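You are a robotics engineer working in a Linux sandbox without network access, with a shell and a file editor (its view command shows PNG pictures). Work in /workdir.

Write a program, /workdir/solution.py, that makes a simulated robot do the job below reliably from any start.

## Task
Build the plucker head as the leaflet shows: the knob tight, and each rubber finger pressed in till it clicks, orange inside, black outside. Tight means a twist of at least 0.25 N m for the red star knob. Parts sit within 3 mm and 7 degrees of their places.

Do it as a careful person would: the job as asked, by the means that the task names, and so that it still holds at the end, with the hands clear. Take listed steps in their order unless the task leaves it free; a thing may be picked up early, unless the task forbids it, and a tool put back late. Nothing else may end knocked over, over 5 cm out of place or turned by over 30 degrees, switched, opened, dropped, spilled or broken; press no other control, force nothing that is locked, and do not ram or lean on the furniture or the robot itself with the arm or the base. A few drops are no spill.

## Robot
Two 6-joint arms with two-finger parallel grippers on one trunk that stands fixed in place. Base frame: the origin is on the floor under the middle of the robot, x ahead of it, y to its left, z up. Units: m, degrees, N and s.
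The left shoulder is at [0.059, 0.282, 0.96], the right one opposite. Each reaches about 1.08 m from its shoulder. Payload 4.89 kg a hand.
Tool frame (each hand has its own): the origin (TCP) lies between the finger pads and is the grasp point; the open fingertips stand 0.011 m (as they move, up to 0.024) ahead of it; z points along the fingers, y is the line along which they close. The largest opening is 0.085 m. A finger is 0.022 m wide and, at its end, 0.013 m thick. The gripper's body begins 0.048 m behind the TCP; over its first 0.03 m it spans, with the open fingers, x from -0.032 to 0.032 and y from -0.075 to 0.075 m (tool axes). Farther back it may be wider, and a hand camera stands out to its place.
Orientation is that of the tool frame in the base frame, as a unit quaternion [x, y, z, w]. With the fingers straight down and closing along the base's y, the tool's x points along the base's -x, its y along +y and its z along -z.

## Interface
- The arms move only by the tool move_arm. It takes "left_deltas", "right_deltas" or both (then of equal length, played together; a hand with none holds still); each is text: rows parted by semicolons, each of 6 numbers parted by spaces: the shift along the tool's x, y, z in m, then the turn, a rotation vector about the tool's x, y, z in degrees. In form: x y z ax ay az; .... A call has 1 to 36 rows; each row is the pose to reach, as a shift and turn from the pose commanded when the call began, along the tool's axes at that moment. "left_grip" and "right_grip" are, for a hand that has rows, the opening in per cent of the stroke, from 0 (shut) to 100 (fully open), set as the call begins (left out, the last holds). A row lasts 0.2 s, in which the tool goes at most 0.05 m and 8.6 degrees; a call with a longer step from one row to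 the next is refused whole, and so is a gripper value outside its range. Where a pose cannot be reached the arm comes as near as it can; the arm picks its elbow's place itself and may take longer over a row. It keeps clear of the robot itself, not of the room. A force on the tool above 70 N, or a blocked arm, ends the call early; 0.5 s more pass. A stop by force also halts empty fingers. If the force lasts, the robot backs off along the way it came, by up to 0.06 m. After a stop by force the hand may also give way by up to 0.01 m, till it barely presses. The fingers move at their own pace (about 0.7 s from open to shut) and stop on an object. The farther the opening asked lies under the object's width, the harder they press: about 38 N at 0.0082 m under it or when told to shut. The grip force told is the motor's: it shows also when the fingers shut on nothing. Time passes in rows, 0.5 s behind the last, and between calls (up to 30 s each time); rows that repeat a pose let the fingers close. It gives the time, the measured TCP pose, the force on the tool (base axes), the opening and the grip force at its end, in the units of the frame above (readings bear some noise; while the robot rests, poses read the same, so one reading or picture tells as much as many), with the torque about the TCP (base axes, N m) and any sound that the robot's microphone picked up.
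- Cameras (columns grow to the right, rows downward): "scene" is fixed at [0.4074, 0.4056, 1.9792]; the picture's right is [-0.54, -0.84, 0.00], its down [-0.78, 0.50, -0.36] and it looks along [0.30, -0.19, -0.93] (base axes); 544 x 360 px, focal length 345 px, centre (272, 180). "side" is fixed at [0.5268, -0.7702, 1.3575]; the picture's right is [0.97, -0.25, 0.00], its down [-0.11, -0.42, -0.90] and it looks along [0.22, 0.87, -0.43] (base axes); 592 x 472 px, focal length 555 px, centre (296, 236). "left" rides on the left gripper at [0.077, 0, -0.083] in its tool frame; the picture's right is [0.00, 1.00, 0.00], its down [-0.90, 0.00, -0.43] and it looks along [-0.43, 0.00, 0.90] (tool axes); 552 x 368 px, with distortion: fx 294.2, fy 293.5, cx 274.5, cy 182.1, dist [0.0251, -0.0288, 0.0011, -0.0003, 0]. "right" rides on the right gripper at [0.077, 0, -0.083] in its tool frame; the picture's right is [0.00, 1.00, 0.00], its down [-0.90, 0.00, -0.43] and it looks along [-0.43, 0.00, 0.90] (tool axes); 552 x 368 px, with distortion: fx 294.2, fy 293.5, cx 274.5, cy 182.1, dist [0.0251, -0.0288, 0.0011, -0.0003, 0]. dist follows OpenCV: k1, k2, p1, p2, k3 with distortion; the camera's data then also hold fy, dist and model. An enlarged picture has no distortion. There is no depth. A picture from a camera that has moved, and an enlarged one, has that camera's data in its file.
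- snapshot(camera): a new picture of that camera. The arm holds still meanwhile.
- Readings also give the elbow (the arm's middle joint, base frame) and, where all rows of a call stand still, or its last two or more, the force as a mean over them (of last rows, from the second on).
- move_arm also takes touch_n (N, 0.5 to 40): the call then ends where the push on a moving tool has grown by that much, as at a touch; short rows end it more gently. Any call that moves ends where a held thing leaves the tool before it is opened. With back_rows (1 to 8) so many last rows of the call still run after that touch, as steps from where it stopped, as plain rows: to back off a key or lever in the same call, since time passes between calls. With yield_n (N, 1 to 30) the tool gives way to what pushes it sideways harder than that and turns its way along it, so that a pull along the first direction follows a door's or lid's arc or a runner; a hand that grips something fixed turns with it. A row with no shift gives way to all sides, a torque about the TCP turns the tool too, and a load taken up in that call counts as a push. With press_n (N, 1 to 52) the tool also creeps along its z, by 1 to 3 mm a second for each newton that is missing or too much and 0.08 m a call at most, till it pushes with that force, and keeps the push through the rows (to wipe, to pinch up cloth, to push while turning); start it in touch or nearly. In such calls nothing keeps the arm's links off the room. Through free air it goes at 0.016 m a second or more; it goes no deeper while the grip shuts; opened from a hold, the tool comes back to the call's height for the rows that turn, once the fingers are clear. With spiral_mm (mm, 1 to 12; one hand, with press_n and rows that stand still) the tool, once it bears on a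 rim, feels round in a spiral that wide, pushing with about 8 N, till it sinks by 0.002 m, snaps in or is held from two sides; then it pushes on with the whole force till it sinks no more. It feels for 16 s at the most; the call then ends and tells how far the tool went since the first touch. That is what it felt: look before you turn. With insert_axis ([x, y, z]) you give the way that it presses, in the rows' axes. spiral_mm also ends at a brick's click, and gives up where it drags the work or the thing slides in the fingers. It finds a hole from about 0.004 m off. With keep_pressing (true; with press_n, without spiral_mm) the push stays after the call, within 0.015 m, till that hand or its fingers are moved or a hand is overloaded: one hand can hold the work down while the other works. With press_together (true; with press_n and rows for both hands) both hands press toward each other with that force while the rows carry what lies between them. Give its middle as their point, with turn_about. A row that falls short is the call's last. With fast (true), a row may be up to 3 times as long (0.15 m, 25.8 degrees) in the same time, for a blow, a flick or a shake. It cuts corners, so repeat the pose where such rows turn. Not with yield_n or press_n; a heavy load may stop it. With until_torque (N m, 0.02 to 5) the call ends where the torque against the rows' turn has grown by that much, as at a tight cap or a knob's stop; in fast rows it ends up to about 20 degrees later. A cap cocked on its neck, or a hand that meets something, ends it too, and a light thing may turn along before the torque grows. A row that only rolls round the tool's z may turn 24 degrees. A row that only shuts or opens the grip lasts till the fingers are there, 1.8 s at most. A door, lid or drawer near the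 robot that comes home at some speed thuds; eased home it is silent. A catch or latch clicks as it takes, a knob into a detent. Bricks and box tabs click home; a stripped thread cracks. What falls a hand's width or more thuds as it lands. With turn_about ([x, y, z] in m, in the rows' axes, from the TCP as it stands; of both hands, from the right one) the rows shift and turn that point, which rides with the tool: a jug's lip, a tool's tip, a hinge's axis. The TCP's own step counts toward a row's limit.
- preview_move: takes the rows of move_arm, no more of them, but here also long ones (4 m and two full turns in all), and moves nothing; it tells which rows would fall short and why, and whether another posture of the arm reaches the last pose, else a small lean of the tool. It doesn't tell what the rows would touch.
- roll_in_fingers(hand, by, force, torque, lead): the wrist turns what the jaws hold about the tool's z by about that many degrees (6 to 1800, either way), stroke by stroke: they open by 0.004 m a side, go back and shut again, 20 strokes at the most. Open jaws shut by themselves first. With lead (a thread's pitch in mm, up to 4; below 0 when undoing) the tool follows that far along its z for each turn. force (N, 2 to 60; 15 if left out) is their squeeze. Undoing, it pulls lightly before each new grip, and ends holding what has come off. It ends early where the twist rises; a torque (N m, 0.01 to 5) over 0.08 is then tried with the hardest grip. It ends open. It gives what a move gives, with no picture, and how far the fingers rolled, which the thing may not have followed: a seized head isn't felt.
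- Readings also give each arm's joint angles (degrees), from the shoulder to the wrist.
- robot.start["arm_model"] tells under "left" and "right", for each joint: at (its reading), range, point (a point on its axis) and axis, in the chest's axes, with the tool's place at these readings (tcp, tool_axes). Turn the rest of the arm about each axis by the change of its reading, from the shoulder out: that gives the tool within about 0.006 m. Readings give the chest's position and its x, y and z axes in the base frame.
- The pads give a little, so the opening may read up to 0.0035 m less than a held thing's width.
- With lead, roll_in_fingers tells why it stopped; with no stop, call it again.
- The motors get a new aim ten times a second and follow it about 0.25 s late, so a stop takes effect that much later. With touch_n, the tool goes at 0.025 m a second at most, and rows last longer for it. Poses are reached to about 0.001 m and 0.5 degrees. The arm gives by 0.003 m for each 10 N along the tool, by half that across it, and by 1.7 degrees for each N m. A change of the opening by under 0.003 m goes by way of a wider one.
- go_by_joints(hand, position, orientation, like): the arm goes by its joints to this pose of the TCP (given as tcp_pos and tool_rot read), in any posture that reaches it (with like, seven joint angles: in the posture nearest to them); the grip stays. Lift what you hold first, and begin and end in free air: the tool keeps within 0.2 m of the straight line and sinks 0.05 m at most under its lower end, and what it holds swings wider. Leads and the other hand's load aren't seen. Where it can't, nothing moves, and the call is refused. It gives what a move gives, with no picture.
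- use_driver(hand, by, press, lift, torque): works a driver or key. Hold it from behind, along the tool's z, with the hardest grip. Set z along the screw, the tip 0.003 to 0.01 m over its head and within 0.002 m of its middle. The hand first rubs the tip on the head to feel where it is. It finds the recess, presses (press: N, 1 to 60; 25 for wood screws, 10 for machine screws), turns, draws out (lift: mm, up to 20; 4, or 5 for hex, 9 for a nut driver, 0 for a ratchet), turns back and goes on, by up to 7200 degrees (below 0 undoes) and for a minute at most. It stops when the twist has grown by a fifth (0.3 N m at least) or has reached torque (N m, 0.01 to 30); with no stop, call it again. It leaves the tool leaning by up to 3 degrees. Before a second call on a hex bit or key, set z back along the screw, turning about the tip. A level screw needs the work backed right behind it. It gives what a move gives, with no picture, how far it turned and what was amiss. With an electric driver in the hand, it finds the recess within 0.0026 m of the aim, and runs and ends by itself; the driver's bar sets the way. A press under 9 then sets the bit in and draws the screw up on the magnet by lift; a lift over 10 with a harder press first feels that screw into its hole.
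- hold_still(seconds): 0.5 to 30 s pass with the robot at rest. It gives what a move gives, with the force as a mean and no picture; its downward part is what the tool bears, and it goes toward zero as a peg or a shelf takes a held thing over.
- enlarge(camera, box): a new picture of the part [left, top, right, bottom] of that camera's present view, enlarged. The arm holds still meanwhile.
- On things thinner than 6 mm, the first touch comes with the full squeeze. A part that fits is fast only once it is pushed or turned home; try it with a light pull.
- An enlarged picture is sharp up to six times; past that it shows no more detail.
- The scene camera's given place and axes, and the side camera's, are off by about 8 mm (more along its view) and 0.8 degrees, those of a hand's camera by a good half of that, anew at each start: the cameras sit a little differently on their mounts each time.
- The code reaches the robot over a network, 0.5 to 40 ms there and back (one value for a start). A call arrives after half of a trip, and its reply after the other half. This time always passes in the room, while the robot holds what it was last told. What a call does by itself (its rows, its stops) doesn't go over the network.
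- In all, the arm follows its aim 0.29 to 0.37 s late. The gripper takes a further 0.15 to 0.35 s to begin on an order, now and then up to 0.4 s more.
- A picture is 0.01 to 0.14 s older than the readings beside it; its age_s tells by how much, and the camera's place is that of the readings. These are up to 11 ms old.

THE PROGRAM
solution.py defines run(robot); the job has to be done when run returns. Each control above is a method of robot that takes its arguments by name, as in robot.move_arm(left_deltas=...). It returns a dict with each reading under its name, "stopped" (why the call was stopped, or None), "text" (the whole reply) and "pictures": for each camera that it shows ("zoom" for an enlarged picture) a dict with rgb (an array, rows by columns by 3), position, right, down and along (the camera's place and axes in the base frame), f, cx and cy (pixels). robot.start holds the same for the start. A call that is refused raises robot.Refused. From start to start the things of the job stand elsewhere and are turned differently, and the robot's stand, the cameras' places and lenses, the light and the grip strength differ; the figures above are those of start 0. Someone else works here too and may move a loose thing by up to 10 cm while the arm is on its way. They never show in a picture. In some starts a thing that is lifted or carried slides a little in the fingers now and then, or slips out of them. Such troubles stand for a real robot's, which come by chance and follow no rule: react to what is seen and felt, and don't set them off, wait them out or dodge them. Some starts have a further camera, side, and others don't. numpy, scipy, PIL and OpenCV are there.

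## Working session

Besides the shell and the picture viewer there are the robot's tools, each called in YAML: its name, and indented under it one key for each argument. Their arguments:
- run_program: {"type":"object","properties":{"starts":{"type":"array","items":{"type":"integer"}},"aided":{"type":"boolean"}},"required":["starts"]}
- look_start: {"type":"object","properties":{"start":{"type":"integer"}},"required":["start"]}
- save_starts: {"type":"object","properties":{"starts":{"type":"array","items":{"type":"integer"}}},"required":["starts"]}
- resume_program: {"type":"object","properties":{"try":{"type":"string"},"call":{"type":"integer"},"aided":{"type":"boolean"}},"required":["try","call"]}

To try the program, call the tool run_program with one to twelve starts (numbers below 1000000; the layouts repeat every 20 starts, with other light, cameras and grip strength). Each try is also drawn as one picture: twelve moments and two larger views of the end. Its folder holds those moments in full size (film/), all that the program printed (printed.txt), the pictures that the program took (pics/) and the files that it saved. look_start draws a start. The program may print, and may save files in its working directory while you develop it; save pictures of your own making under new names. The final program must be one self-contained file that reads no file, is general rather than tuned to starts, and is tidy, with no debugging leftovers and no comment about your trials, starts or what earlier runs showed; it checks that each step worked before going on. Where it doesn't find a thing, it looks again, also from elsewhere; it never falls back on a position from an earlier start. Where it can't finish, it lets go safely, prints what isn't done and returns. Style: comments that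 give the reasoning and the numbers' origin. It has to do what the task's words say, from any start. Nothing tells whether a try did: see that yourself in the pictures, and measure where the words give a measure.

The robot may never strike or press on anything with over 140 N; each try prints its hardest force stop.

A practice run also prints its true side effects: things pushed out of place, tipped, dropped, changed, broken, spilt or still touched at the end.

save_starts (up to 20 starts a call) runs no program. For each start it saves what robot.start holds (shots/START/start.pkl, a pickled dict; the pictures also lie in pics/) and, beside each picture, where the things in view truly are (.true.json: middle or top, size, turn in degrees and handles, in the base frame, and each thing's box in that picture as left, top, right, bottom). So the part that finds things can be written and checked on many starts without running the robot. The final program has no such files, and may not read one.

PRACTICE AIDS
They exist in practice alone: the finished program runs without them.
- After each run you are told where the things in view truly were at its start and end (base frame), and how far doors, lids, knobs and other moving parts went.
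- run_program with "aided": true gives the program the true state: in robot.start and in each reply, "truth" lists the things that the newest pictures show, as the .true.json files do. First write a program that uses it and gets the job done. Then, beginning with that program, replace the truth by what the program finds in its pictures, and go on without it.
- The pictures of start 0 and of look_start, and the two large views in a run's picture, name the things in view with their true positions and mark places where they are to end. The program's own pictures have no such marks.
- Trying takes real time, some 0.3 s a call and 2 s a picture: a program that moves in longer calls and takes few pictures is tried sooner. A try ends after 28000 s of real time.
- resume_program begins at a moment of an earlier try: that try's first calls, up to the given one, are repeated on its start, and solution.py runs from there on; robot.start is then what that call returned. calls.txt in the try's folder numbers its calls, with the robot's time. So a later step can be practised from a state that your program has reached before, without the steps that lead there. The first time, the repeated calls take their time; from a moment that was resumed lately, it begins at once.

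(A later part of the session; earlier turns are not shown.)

run_program:
  starts: [597,617,637,580,581,582,583,584,585,586,587,588]

```text
start 597: the program ran to its end; ended at 985 s after 466 calls; force stops 0; side effects: none; picture: runs/068_start597/film.png
truly, at the start (base frame, m): plucker hub middle [0.905, 0.212, 0.891], turned 110.0 degrees; blue seal ring middle [0.791, 0.559, 0.85], turned -91.0 degrees; white finger plate middle [0.933, 0.47, 0.859], turned -71.0 degrees; brass washer middle [0.863, 0.682, 0.844], turned -155.0 degrees; red star knob middle [0.768, 0.411, 0.855], turned -104.0 degrees; black rubber finger middle [0.8, -0.03, 0.894], turned -90.0 degrees; black rubber finger middle [0.739, -0.018, 0.888], turned -160.0 degrees; black rubber finger middle [0.785, 0.041, 0.888], turned -7.0 degrees; black rubber finger middle [0.875, 0.04, 0.888], turned -179.0 degrees; black rubber finger middle [0.912, -0.294, 0.889], turned -170.0 degrees; black rubber finger middle [0.742, -0.085, 0.888], turned -52.0 degrees; black rubber finger middle [0.922, 0.061, 0.888], turned -98.0 degrees; black rubber finger middle [0.808, -0.288, 0.888], turned -145.0 degrees; orange rubber finger middle [0.725, -0.147, 0.888], turned 173.0 degrees; orange rubber finger middle [0.739, -0.285, 0.888], turned 58.0 degrees; orange rubber finger middle [0.725, -0.199, 0.888], turned -146.0 degrees
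truly, at the end (base frame, m): plucker hub middle [0.905, 0.212, 0.891], turned 110.0 degrees; blue seal ring middle [0.905, 0.213, 0.882], turned -129.0 degrees; white finger plate middle [0.905, 0.213, 0.903], turned -70.0 degrees; brass washer middle [0.906, 0.212, 0.923], turned -177.0 degrees; red star knob middle [0.905, 0.212, 0.938], turned -148.0 degrees; black rubber finger middle [0.909, 0.29, 0.939], turned -15.0 degrees; black rubber finger middle [0.853, 0.27, 0.939], turned -138.0 degrees; black rubber finger middle [0.828, 0.216, 0.939], turned 0.0 degrees; black rubber finger middle [0.982, 0.21, 0.939], turned 166.0 degrees; black rubber finger middle [0.902, 0.136, 0.939], turned -102.0 degrees; black rubber finger middle [0.958, 0.156, 0.939], turned -22.0 degrees; black rubber finger middle [0.962, 0.265, 0.939], turned 172.0 degrees; black rubber finger middle [0.849, 0.161, 0.939], turned -100.0 degrees; orange rubber finger middle [0.89, 0.256, 0.939], turned -157.0 degrees; orange rubber finger middle [0.949, 0.229, 0.939], turned 96.0 degrees; orange rubber finger middle [0.921, 0.17, 0.939], turned -124.0 degrees
The plucker head is built.

start 617: the program ran to its end; ended at 937 s after 466 calls; force stops 0; side effects: none; picture: runs/068_start617/film.png
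truly, at the start (base frame, m): plucker hub middle [0.905, 0.212, 0.891], turned 110.0 degrees; blue seal ring middle [0.791, 0.559, 0.85], turned -91.0 degrees; white finger plate middle [0.933, 0.47, 0.859], turned -71.0 degrees; brass washer middle [0.863, 0.682, 0.844], turned -155.0 degrees; red star knob middle [0.768, 0.411, 0.855], turned -104.0 degrees; black rubber finger middle [0.8, -0.03, 0.894], turned -90.0 degrees; black rubber finger middle [0.739, -0.018, 0.888], turned -160.0 degrees; black rubber finger middle [0.785, 0.041, 0.888], turned -7.0 degrees; black rubber finger middle [0.875, 0.04, 0.888], turned -179.0 degrees; black rubber finger middle [0.912, -0.294, 0.889], turned -170.0 degrees; black rubber finger middle [0.742, -0.085, 0.888], turned -52.0 degrees; black rubber finger middle [0.922, 0.061, 0.888], turned -98.0 degrees; black rubber finger middle [0.808, -0.288, 0.888], turned -145.0 degrees; orange rubber finger middle [0.725, -0.147, 0.888], turned 173.0 degrees; orange rubber finger middle [0.739, -0.285, 0.888], turned 58.0 degrees; orange rubber finger middle [0.725, -0.199, 0.888], turned -146.0 degrees
truly, at the end (base frame, m): plucker hub middle [0.905, 0.212, 0.891], turned 110.0 degrees; blue seal ring middle [0.905, 0.213, 0.882], turned -121.0 degrees; white finger plate middle [0.906, 0.213, 0.903], turned -70.0 degrees; brass washer middle [0.905, 0.213, 0.923], turned 168.0 degrees; red star knob middle [0.905, 0.212, 0.938], turned 152.0 degrees; black rubber finger middle [0.909, 0.29, 0.939], turned -22.0 degrees; black rubber finger middle [0.854, 0.27, 0.939], turned -138.0 degrees; black rubber finger middle [0.829, 0.216, 0.939], turned 0.0 degrees; black rubber finger middle [0.982, 0.209, 0.939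], turned 166.0 degrees; black rubber finger middle [0.902, 0.136, 0.939], turned -102.0 degrees; black rubber finger middle [0.958, 0.156, 0.939], turned -22.0 degrees; black rubber finger middle [0.962, 0.265, 0.939], turned 173.0 degrees; black rubber finger middle [0.849, 0.161, 0.939], turned -108.0 degrees; orange rubber finger middle [0.89, 0.256, 0.939], turned -157.0 degrees; orange rubber finger middle [0.949, 0.229, 0.939], turned 95.0 degrees; orange rubber finger middle [0.921, 0.17, 0.939], turned -124.0 degrees
The plucker head is built.

start 637: the program ran to its end; ended at 975 s after 480 calls; force stops 0; side effects: none; picture: runs/068_start637/film.png
truly, at the start (base frame, m): plucker hub middle [0.905, 0.212, 0.891], turned 110.0 degrees; blue seal ring middle [0.791, 0.559, 0.85], turned -91.0 degrees; white finger plate middle [0.933, 0.47, 0.859], turned -71.0 degrees; brass washer middle [0.863, 0.682, 0.844], turned -155.0 degrees; red star knob middle [0.768, 0.411, 0.855], turned -104.0 degrees; black rubber finger middle [0.8, -0.03, 0.894], turned -90.0 degrees; black rubber finger middle [0.739, -0.018, 0.888], turned -160.0 degrees; black rubber finger middle [0.785, 0.041, 0.888], turned -7.0 degrees; black rubber finger middle [0.875, 0.04, 0.888], turned -179.0 degrees; black rubber finger middle [0.912, -0.294, 0.889], turned -170.0 degrees; black rubber finger middle [0.742, -0.085, 0.888], turned -52.0 degrees; black rubber finger middle [0.922, 0.061, 0.888], turned -98.0 degrees; black rubber finger middle [0.808, -0.288, 0.888], turned -145.0 degrees; orange rubber finger middle [0.725, -0.147, 0.888], turned 173.0 degrees; orange rubber finger middle [0.739, -0.285, 0.888], turned 58.0 degrees; orange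 rubber finger middle [0.725, -0.199, 0.888], turned -146.0 degrees
truly, at the end (base frame, m): plucker hub middle [0.905, 0.212, 0.891], turned 110.0 degrees; blue seal ring middle [0.905, 0.213, 0.882], turned -121.0 degrees; white finger plate middle [0.906, 0.212, 0.903], turned -70.0 degrees; brass washer middle [0.906, 0.213, 0.923], turned 167.0 degrees; red star knob middle [0.905, 0.212, 0.938], turned -154.0 degrees; black rubber finger middle [0.909, 0.289, 0.939], turned -23.0 degrees; black rubber finger middle [0.853, 0.269, 0.939], turned -137.0 degrees; black rubber finger middle [0.829, 0.215, 0.939], turned 4.0 degrees; black rubber finger middle [0.983, 0.209, 0.939], turned 165.0 degrees; black rubber finger middle [0.903, 0.135, 0.939], turned -102.0 degrees; black rubber finger middle [0.958, 0.155, 0.939], turned -25.0 degrees; black rubber finger middle [0.962, 0.264, 0.939], turned 173.0 degrees; black rubber finger middle [0.849, 0.16, 0.939], turned -108.0 degrees; orange rubber finger middle [0.922, 0.169, 0.939], turned -179.0 degrees; orange rubber finger middle [0.949, 0.228, 0.939], turned 95.0 degrees; orange rubber finger middle [0.89, 0.255, 0.939], turned -102.0 degrees
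The plucker head is built.

start 580: the program ran to its end; ended at 1032 s after 524 calls; force stops 0; side effects: none; picture: runs/068_start580/film.png
truly, at the start (base frame, m): plucker hub middle [0.814, 0.19, 0.891], turned 112.0 degrees; blue seal ring middle [0.727, 0.67, 0.846], turned -47.0 degrees; white finger plate middle [0.882, 0.475, 0.859], turned -70.0 degrees; brass washer middle [0.722, 0.556, 0.848], turned 77.0 degrees; red star knob middle [0.737, 0.393, 0.854], turned -90.0 degrees; black rubber finger middle [0.795, -0.284, 0.888], turned 65.0 degrees; black rubber finger middle [0.676, -0.164, 0.888], turned 71.0 degrees; black rubber finger middle [0.75, -0.21, 0.894], turned -90.0 degrees; black rubber finger middle [0.8, 0.037, 0.888], turned -143.0 degrees; black rubber finger middle [0.849, -0.345, 0.888], turned -151.0 degrees; black rubber finger middle [0.874, -0.03, 0.894], turned -90.0 degrees; black rubber finger middle [0.699, 0.05, 0.888], turned 68.0 degrees; black rubber finger middle [0.675, -0.048, 0.888], turned 144.0 degrees; orange rubber finger middle [0.876, 0.052, 0.888], turned -21.0 degrees; orange rubber finger middle [0.812, -0.03, 0.894], turned -90.0 degrees; orange rubber finger middle [0.751, -0.151, 0.894], turned -74.0 degrees
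truly, at the end (base frame, m): plucker hub middle [0.814, 0.19, 0.891], turned 112.0 degrees; blue seal ring middle [0.814, 0.191, 0.882], turned -82.0 degrees; white finger plate middle [0.814, 0.19, 0.903], turned -68.0 degrees; brass washer middle [0.815, 0.191, 0.923], turned 53.0 degrees; red star knob middle [0.814, 0.19, 0.938], turned -131.0 degrees; black rubber finger middle [0.76, 0.136, 0.939], turned 110.0 degrees; black rubber finger middle [0.891, 0.19, 0.939], turned 85.0 degrees; black rubber finger middle [0.869, 0.135, 0.939], turned -68.0 degrees; black rubber finger middle [0.869, 0.244, 0.939], turned -84.0 degrees; black rubber finger middle [0.814, 0.113, 0.939], turned -106.0 degrees; black rubber finger middle [0.737, 0.19, 0.939], turned -75.0 degrees; black rubber finger middle [0.76, 0.245, 0.939], turned 98.0 degrees; black rubber finger middle [0.815, 0.267, 0.939], turned -156.0 degrees; orange rubber finger middle [0.857, 0.207, 0.939], turned -14.0 degrees; orange rubber finger middle [0.797, 0.233, 0.939], turned -68.0 degrees; orange rubber finger middle [0.832, 0.147, 0.939], turned -51.0 degrees
the ring part is not where it was seen
the washer part left the left hand
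The plucker head is built.

start 581: the program ran to its end; ended at 912 s after 423 calls; force stops 0; side effects: none; picture: runs/068_start581/film.png
truly, at the start (base frame, m): plucker hub middle [0.73, 0.073, 0.891], turned -93.0 degrees; blue seal ring middle [0.687, 0.46, 0.85], turned -90.0 degrees; white finger plate middle [0.832, 0.375, 0.859], turned -70.0 degrees; brass washer middle [0.628, 0.368, 0.844], turned -127.0 degrees; red star knob middle [0.653, 0.226, 0.853], turned -38.0 degrees; black rubber finger middle [0.858, -0.017, 0.888], turned 137.0 degrees; black rubber finger middle [0.637, -0.243, 0.888], turned -113.0 degrees; black rubber finger middle [0.642, -0.347, 0.888], turned -161.0 degrees; black rubber finger middle [0.785, -0.369, 0.888], turned -24.0 degrees; black rubber finger middle [0.762, -0.31, 0.894], turned -90.0 degrees; black rubber finger middle [0.632, -0.079, 0.888], turned 79.0 degrees; black rubber finger middle [0.824, -0.19, 0.894], turned -90.0 degrees; black rubber finger middle [0.709, -0.076, 0.888], turned 6.0 degrees; orange rubber finger middle [0.835, -0.386, 0.888], turned -86.0 degrees; orange rubber finger middle [0.772, -0.075, 0.888], turned -137.0 degrees; orange rubber finger middle [0.762, -0.25, 0.894], turned -90.0 degrees
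truly, at the end (base frame, m): plucker hub middle [0.73, 0.073, 0.891], turned -93.0 degrees; blue seal ring middle [0.73, 0.073, 0.882], turned 114.0 degrees; white finger plate middle [0.729, 0.073, 0.903], turned -93.0 degrees; brass washer middle [0.73, 0.072, 0.923], turned -142.0 degrees; red star knob middle [0.73, 0.073, 0.938], turned -71.0 degrees; black rubber finger middle [0.802, 0.098, 0.939], turned 160.0 degrees; black rubber finger middle [0.799, 0.04, 0.939], turned -128.0 degrees; black rubber finger middle [0.657, 0.047, 0.939], turned -123.0 degrees; black rubber finger middle [0.66, 0.106, 0.939], turned -24.0 degrees; black rubber finger middle [0.696, 0.003, 0.939], turned -67.0 degrees; black rubber finger middle [0.762, 0.142, 0.939], turned 108.0 degrees; black rubber finger middle [0.755, 0.0, 0.939], turned -112.0 degrees; black rubber finger middle [0.704, 0.145, 0.939], turned 22.0 degrees; orange rubber finger middle [0.732, 0.119, 0.939], turned -48.0 degrees; orange rubber finger middle [0.775, 0.07, 0.939], turned -130.0 degrees; orange rubber finger middle [0.683, 0.075, 0.939], turned -60.0 degrees
The plucker head is built.

start 582: the program ran to its end; ended at 929 s after 424 calls; force stops 0; side effects: none; picture: runs/068_start582/film.png
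truly, at the start (base frame, m): plucker hub middle [0.806, 0.169, 0.891], turned 86.0 degrees; blue seal ring middle [0.736, 0.593, 0.846], turned -84.0 degrees; white finger plate middle [0.816, 0.418, 0.859], turned -71.0 degrees; brass washer middle [0.668, 0.421, 0.848], turned -91.0 degrees; red star knob middle [0.637, 0.197, 0.85], turned 18.0 degrees; black rubber finger middle [0.639, -0.192, 0.888], turned 132.0 degrees; black rubber finger middle [0.818, -0.384, 0.888], turned -94.0 degrees; black rubber finger middle [0.674, -0.338, 0.888], turned -19.0 degrees; black rubber finger middle [0.842, 0.051, 0.888], turned -49.0 degrees; black rubber finger middle [0.744, -0.02, 0.888], turned 107.0 degrees; black rubber finger middle [0.641, -0.254, 0.888], turned -144.0 degrees; black rubber finger middle [0.739, -0.336, 0.888], turned -177.0 degrees; black rubber finger middle [0.91, -0.147, 0.855], turned 55.0 degrees; orange rubber finger middle [0.812, -0.002, 0.888], turned -70.0 degrees; orange rubber finger middle [0.638, 0.071, 0.888], turned -159.0 degrees; orange rubber finger middle [0.782, -0.315, 0.888], turned 8.0 degrees
truly, at the end (base frame, m): plucker hub middle [0.806, 0.169, 0.891], turned 86.0 degrees; blue seal ring middle [0.806, 0.169, 0.882], turned -159.0 degrees; white finger plate middle [0.806, 0.169, 0.903], turned -94.0 degrees; brass washer middle [0.806, 0.168, 0.923], turned -106.0 degrees; red star knob middle [0.806, 0.169, 0.938], turned -16.0 degrees; black rubber finger middle [0.875, 0.135, 0.939], turned 125.0 degrees; black rubber finger middle [0.772, 0.1, 0.939], turned -42.0 degrees; black rubber finger middle [0.831, 0.096, 0.939], turned -11.0 degrees; black rubber finger middle [0.733, 0.144, 0.939],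 turned -86.0 degrees; black rubber finger middle [0.84, 0.238, 0.939], turned 144.0 degrees; black rubber finger middle [0.879, 0.194, 0.939], turned -62.0 degrees; black rubber finger middle [0.737, 0.203, 0.939], turned -147.0 degrees; black rubber finger middle [0.781, 0.242, 0.939], turned -116.0 degrees; orange rubber finger middle [0.852, 0.166, 0.939], turned -59.0 degrees; orange rubber finger middle [0.809, 0.215, 0.939], turned -144.0 degrees; orange rubber finger middle [0.803, 0.123, 0.939], turned 38.0 degrees
The plucker head is built.

start 583: the program ran to its end; ended at 1038 s after 520 calls; force stops 0; side effects: none; picture: runs/068_start583/film.png
truly, at the start (base frame, m): plucker hub middle [0.74, -0.028, 0.891], turned -89.0 degrees; blue seal ring middle [0.819, 0.473, 0.846], turned -164.0 degrees; white finger plate middle [0.832, 0.275, 0.859], turned -70.0 degrees; brass washer middle [0.688, 0.094, 0.844], turned 25.0 degrees; red star knob middle [0.671, 0.231, 0.854], turned 174.0 degrees; black rubber finger middle [0.649, -0.145, 0.888], turned -61.0 degrees; black rubber finger middle [0.7, -0.35, 0.894], turned -90.0 degrees; black rubber finger middle [0.636, -0.499, 0.888], turned 92.0 degrees; black rubber finger middle [0.839, -0.519, 0.888], turned 9.0 degrees; black rubber finger middle [0.623, -0.318, 0.888], turned -107.0 degrees; black rubber finger middle [0.628, -0.234, 0.888], turned -102.0 degrees; black rubber finger middle [0.809, -0.166, 0.888], turned 174.0 degrees; black rubber finger middle [0.824, -0.35, 0.894], turned -90.0 degrees; orange rubber finger middle [0.859, -0.139, 0.888], turned 73.0 degrees; orange rubber finger middle [0.76, -0.145, 0.888], turned -55.0 degrees; orange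 rubber finger middle [0.685, -0.53, 0.888], turned -29.0 degrees
truly, at the end (base frame, m): plucker hub middle [0.74, -0.028, 0.891], turned -89.0 degrees; blue seal ring middle [0.74, -0.028, 0.882], turned 173.0 degrees; white finger plate middle [0.739, -0.029, 0.903], turned -89.0 degrees; brass washer middle [0.739, -0.029, 0.923], turned 55.0 degrees; red star knob middle [0.74, -0.028, 0.938], turned 104.0 degrees; black rubber finger middle [0.668, -0.059, 0.939], turned -61.0 degrees; black rubber finger middle [0.81, 0.001, 0.939], turned -45.0 degrees; black rubber finger middle [0.811, -0.058, 0.939], turned 70.0 degrees; black rubber finger middle [0.768, 0.043, 0.939], turned 63.0 degrees; black rubber finger middle [0.71, -0.1, 0.939], turned -100.0 degrees; black rubber finger middle [0.769, -0.1, 0.939], turned -110.0 degrees; black rubber finger middle [0.709, 0.042, 0.939], turned 159.0 degrees; black rubber finger middle [0.668, 0.0, 0.939], turned -97.0 degrees; orange rubber finger middle [0.739, 0.017, 0.939], turned 89.0 degrees; orange rubber finger middle [0.785, -0.028, 0.939], turned -92.0 degrees; orange rubber finger middle [0.74, -0.075, 0.939], turned 8.0 degrees
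the ring part is not where it was seen
no black finger is to be seen
The plucker head is built.

start 584: the program ran to its end; ended at 914 s after 442 calls; force stops 0; side effects: none; picture: runs/068_start584/film.png
truly, at the start (base frame, m): plucker hub middle [0.757, 0.173, 0.891], turned 97.0 degrees; blue seal ring middle [0.687, 0.56, 0.85], turned -90.0 degrees; white finger plate middle [0.832, 0.475, 0.859], turned -70.0 degrees; brass washer middle [0.629, 0.399, 0.844], turned 13.0 degrees; red star knob middle [0.668, 0.482, 0.855], turned 5.0 degrees; black rubber finger middle [0.7, -0.03, 0.894], turned -90.0 degrees; black rubber finger middle [0.748, -0.288, 0.888], turned -42.0 degrees; black rubber finger middle [0.824, 0.051, 0.888], turned 103.0 degrees; black rubber finger middle [0.905, -0.065, 0.87], turned -87.0 degrees; black rubber finger middle [0.655, -0.296, 0.888], turned 43.0 degrees; black rubber finger middle [0.629, -0.104, 0.888], turned -93.0 degrees; black rubber finger middle [0.762, -0.03, 0.894], turned -124.0 degrees; black rubber finger middle [0.629, -0.156, 0.888], turned -174.0 degrees; orange rubber finger middle [0.633, 0.061, 0.888], turned 42.0 degrees; orange rubber finger middle [0.701, -0.21, 0.894], turned -125.0 degrees; orange rubber finger middle [0.827, -0.329, 0.888], turned 3.0 degrees
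truly, at the end (base frame, m): plucker hub middle [0.757, 0.173, 0.891], turned 97.0 degrees; blue seal ring middle [0.756, 0.172, 0.882], turned -136.0 degrees; white finger plate middle [0.756, 0.172, 0.903], turned -83.0 degrees; brass washer middle [0.757, 0.172, 0.923], turned 6.0 degrees; red star knob middle [0.757, 0.173, 0.938], turned -39.0 degrees; black rubber finger middle [0.719, 0.239, 0.939], turned -68.0 degrees; black rubber finger middle [0.736, 0.098, 0.939], turned -12.0 degrees; black rubber finger middle [0.682, 0.192, 0.939], turned 58.0 degrees; black rubber finger middle [0.777, 0.246, 0.939], turned -44.0 degrees; black rubber finger middle [0.689, 0.134, 0.939], turned 73.0 degrees; black rubber finger middle [0.823, 0.21, 0.939], turned -33.0 degrees; black rubber finger middle [0.794, 0.105, 0.939], turned -109.0 degrees; black rubber finger middle [0.831, 0.151, 0.939], turned -167.0 degrees; orange rubber finger middle [0.751, 0.218, 0.939], turned 57.0 degrees; orange rubber finger middle [0.711, 0.166, 0.939], turned -95.0 degrees; orange rubber finger middle [0.762, 0.126, 0.939], turned 41.0 degrees
The plucker head is built.

start 585: the program ran to its end; ended at 1075 s after 460 calls; force stops 0; side effects: none; picture: runs/068_start585/film.png
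truly, at the start (base frame, m): plucker hub middle [0.779, 0.113, 0.891], turned -174.0 degrees; blue seal ring middle [0.7, 0.63, 0.846], turned 146.0 degrees; white finger plate middle [0.882, 0.425, 0.859], turned -70.0 degrees; brass washer middle [0.681, 0.274, 0.844], turned 169.0 degrees; red star knob middle [0.907, 0.219, 0.85], turned -85.0 degrees; black rubber finger middle [0.676, -0.245, 0.888], turned 139.0 degrees; black rubber finger middle [0.96, -0.158, 0.855], turned 88.0 degrees; black rubber finger middle [0.674, -0.162, 0.888], turned -123.0 degrees; black rubber finger middle [0.812, -0.14, 0.894], turned -90.0 degrees; black rubber finger middle [0.795, -0.358, 0.888], turned 92.0 degrees; black rubber finger middle [0.826, 0.248, 0.888], turned -107.0 degrees; black rubber finger middle [0.905, 0.017, 0.888], turned -8.0 degrees; black rubber finger middle [0.809, -0.011, 0.888], turned 15.0 degrees; orange rubber finger middle [0.738, -0.382, 0.888], turned -99.0 degrees; orange rubber finger middle [0.904, 0.139, 0.888], turned 95.0 degrees; orange rubber finger middle [0.712, -0.332, 0.888], turned 119.0 degrees
truly, at the end (base frame, m): plucker hub middle [0.779, 0.113, 0.891], turned -175.0 degrees; blue seal ring middle [0.779, 0.112, 0.882], turned 100.0 degrees; white finger plate middle [0.778, 0.113, 0.903], turned -85.0 degrees; brass washer middle [0.779, 0.112, 0.923], turned 145.0 degrees; red star knob middle [0.779, 0.113, 0.938], turned -176.0 degrees; black rubber finger middle [0.846, 0.149, 0.939], turned -130.0 degrees; black rubber finger middle [0.801, 0.187, 0.939], turned -170.0 degrees; black rubber finger middle [0.852, 0.091, 0.939], turned -123.0 degrees; black rubber finger middle [0.814, 0.045, 0.939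], turned -90.0 degrees; black rubber finger middle [0.71, 0.077, 0.939], turned 129.0 degrees; black rubber finger middle [0.742, 0.181, 0.939], turned -145.0 degrees; black rubber finger middle [0.705, 0.136, 0.939], turned -47.0 degrees; black rubber finger middle [0.756, 0.039, 0.939], turned 0.0 degrees; orange rubber finger middle [0.732, 0.109, 0.939], turned -62.0 degrees; orange rubber finger middle [0.824, 0.117, 0.939], turned 95.0 degrees; orange rubber finger middle [0.783, 0.067, 0.939], turned 157.0 degrees
The plucker head is built.

start 586: the program ran to its end; ended at 1015 s after 477 calls; force stops 0; side effects: none; picture: runs/068_start586/film.png
truly, at the start (base frame, m): plucker hub middle [0.731, 0.08, 0.891], turned 91.0 degrees; blue seal ring middle [0.687, 0.41, 0.85], turned -90.0 degrees; white finger plate middle [0.832, 0.325, 0.859], turned -70.0 degrees; brass washer middle [0.671, 0.51, 0.844], turned 57.0 degrees; red star knob middle [0.687, 0.243, 0.854], turned -90.0 degrees; black rubber finger middle [0.771, -0.038, 0.888], turned -142.0 degrees; black rubber finger middle [0.691, -0.098, 0.888], turned -115.0 degrees; black rubber finger middle [0.631, -0.148, 0.888], turned -93.0 degrees; black rubber finger middle [0.85, 0.024, 0.888], turned -122.0 degrees; black rubber finger middle [0.752, -0.431, 0.888], turned -8.0 degrees; black rubber finger middle [0.804, -0.169, 0.894], turned -78.0 degrees; black rubber finger middle [0.759, -0.09, 0.888], turned -28.0 degrees; black rubber finger middle [0.709, -0.439, 0.888], turned -94.0 degrees; orange rubber finger middle [0.668, -0.04, 0.888], turned 14.0 degrees; orange rubber finger middle [0.839, -0.413, 0.888], turned -81.0 degrees; orange rubber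 finger middle [0.848, -0.058, 0.888], turned 22.0 degrees
truly, at the end (base frame, m): plucker hub middle [0.731, 0.08, 0.891], turned 91.0 degrees; blue seal ring middle [0.732, 0.08, 0.882], turned -143.0 degrees; white finger plate middle [0.732, 0.08, 0.903], turned -89.0 degrees; brass washer middle [0.732, 0.08, 0.923], turned 11.0 degrees; red star knob middle [0.731, 0.08, 0.938], turned -173.0 degrees; black rubber finger middle [0.76, 0.152, 0.939], turned -165.0 degrees; black rubber finger middle [0.701, 0.151, 0.939], turned -92.0 degrees; black rubber finger middle [0.803, 0.111, 0.939], turned -3.0 degrees; black rubber finger middle [0.661, 0.05, 0.939], turned -175.0 degrees; black rubber finger middle [0.704, 0.009, 0.939], turned 23.0 degrees; black rubber finger middle [0.763, 0.01, 0.939], turned -101.0 degrees; black rubber finger middle [0.804, 0.052, 0.939], turned -44.0 degrees; black rubber finger middle [0.66, 0.108, 0.939], turned -94.0 degrees; orange rubber finger middle [0.778, 0.081, 0.939], turned 29.0 degrees; orange rubber finger middle [0.686, 0.079, 0.939], turned -43.0 degrees; orange rubber finger middle [0.731, 0.126, 0.939], turned 37.0 degrees
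the jaws did not close on the knob part alone
The plucker head is built.

start 587: the program ran to its end; ended at 941 s after 435 calls; force stops 0; side effects: none; picture: runs/068_start587/film.png
truly, at the start (base frame, m): plucker hub middle [0.79, 0.1, 0.891], turned 166.0 degrees; blue seal ring middle [0.687, 0.46, 0.85], turned -90.0 degrees; white finger plate middle [0.832, 0.375, 0.859], turned -70.0 degrees; brass washer middle [0.638, 0.527, 0.844], turned -176.0 degrees; red star knob middle [0.687, 0.293, 0.854], turned -90.0 degrees; black rubber finger middle [0.802, -0.429, 0.888], turned 123.0 degrees; black rubber finger middle [0.905, -0.14, 0.87], turned 36.0 degrees; black rubber finger middle [0.703, -0.379, 0.888], turned 71.0 degrees; black rubber finger middle [0.842, -0.05, 0.888], turned 19.0 degrees; black rubber finger middle [0.624, -0.015, 0.888], turned -116.0 degrees; black rubber finger middle [0.623, -0.132, 0.888], turned -119.0 degrees; black rubber finger middle [0.773, -0.076, 0.888], turned 159.0 degrees; black rubber finger middle [0.625, -0.31, 0.888], turned 7.0 degrees; orange rubber finger middle [0.627, 0.101, 0.888], turned 36.0 degrees; orange rubber finger middle [0.678, -0.06, 0.888], turned 54.0 degrees; orange rubber finger middle [0.665, -0.437, 0.888], turned 89.0 degrees
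truly, at the end (base frame, m): plucker hub middle [0.79, 0.1, 0.891], turned 166.0 degrees; blue seal ring middle [0.791, 0.099, 0.882], turned -143.0 degrees; white finger plate middle [0.791, 0.099, 0.903], turned -104.0 degrees; brass washer middle [0.79, 0.099, 0.923], turned -160.0 degrees; red star knob middle [0.79, 0.1, 0.938], turned -141.0 degrees; black rubber finger middle [0.745, 0.037, 0.939], turned 160.0 degrees; black rubber finger middle [0.729, 0.145, 0.939], turned -11.0 degrees; black rubber finger middle [0.715, 0.088, 0.939], turned 108.0 degrees; black rubber finger middle [0.867, 0.111, 0.939], turned 42.0 degrees; black rubber finger middle [0.779, 0.175, 0.939], turned -101.0 degrees; black rubber finger middle [0.836, 0.161, 0.939], turned -81.0 degrees; black rubber finger middle [0.803, 0.023, 0.939], turned 152.0 degrees; black rubber finger middle [0.853, 0.054, 0.939], turned -15.0 degrees; orange rubber finger middle [0.802, 0.144, 0.939], turned 44.0 degrees; orange rubber finger middle [0.836, 0.088, 0.939], turned 68.0 degrees; orange rubber finger middle [0.78, 0.055, 0.939], turned 127.0 degrees
The plucker head is built.

start 588: the program ran to its end; ended at 931 s after 443 calls; force stops 0; side effects: none; picture: runs/068_start588/film.png
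truly, at the start (base frame, m): plucker hub middle [0.795, 0.002, 0.891], turned 0.0 degrees; blue seal ring middle [0.687, 0.41, 0.85], turned -90.0 degrees; white finger plate middle [0.832, 0.325, 0.859], turned -70.0 degrees; brass washer middle [0.626, 0.292, 0.844], turned 61.0 degrees; red star knob middle [0.661, 0.129, 0.85], turned 170.0 degrees; black rubber finger middle [0.744, -0.115, 0.888], turned -173.0 degrees; black rubber finger middle [0.68, -0.116, 0.888], turned -132.0 degrees; black rubber finger middle [0.639, -0.254, 0.888], turned -57.0 degrees; black rubber finger middle [0.762, -0.24, 0.894], turned -90.0 degrees; black rubber finger middle [0.847, -0.425, 0.888], turned 146.0 degrees; black rubber finger middle [0.824, -0.18, 0.894], turned -90.0 degrees; black rubber finger middle [0.701, -0.18, 0.894], turned 41.0 degrees; black rubber finger middle [0.791, -0.418, 0.888], turned 114.0 degrees; orange rubber finger middle [0.641, 0.027, 0.888], turned -101.0 degrees; orange rubber finger middle [0.856, -0.112, 0.888], turned 0.0 degrees; orange rubber finger middle [0.788, -0.478, 0.888], turned -154.0 degrees
truly, at the end (base frame, m): plucker hub middle [0.795, 0.002, 0.891], turned 0.0 degrees; blue seal ring middle [0.795, 0.001, 0.882], turned -60.0 degrees; white finger plate middle [0.795, 0.002, 0.903], turned -90.0 degrees; brass washer middle [0.795, 0.002, 0.923], turned 47.0 degrees; red star knob middle [0.795, 0.002, 0.938], turned 125.0 degrees; black rubber finger middle [0.866, 0.032, 0.939], turned -135.0 degrees; black rubber finger middle [0.765, 0.073, 0.939], turned -109.0 degrees; black rubber finger middle [0.866, -0.027, 0.939], turned -72.0 degrees; black rubber finger middle [0.766, -0.07, 0.939], turned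 -75.0 degrees; black rubber finger middle [0.824, 0.073, 0.939], turned -169.0 degrees; black rubber finger middle [0.825, -0.069, 0.939], turned -120.0 degrees; black rubber finger middle [0.724, 0.031, 0.939], turned 18.0 degrees; black rubber finger middle [0.724, -0.028, 0.939], turned 137.0 degrees; orange rubber finger middle [0.795, 0.048, 0.939], turned -94.0 degrees; orange rubber finger middle [0.841, 0.002, 0.939], turned 44.0 degrees; orange rubber finger middle [0.749, 0.002, 0.939], turned -117.0 degrees
The plucker head is built.
```

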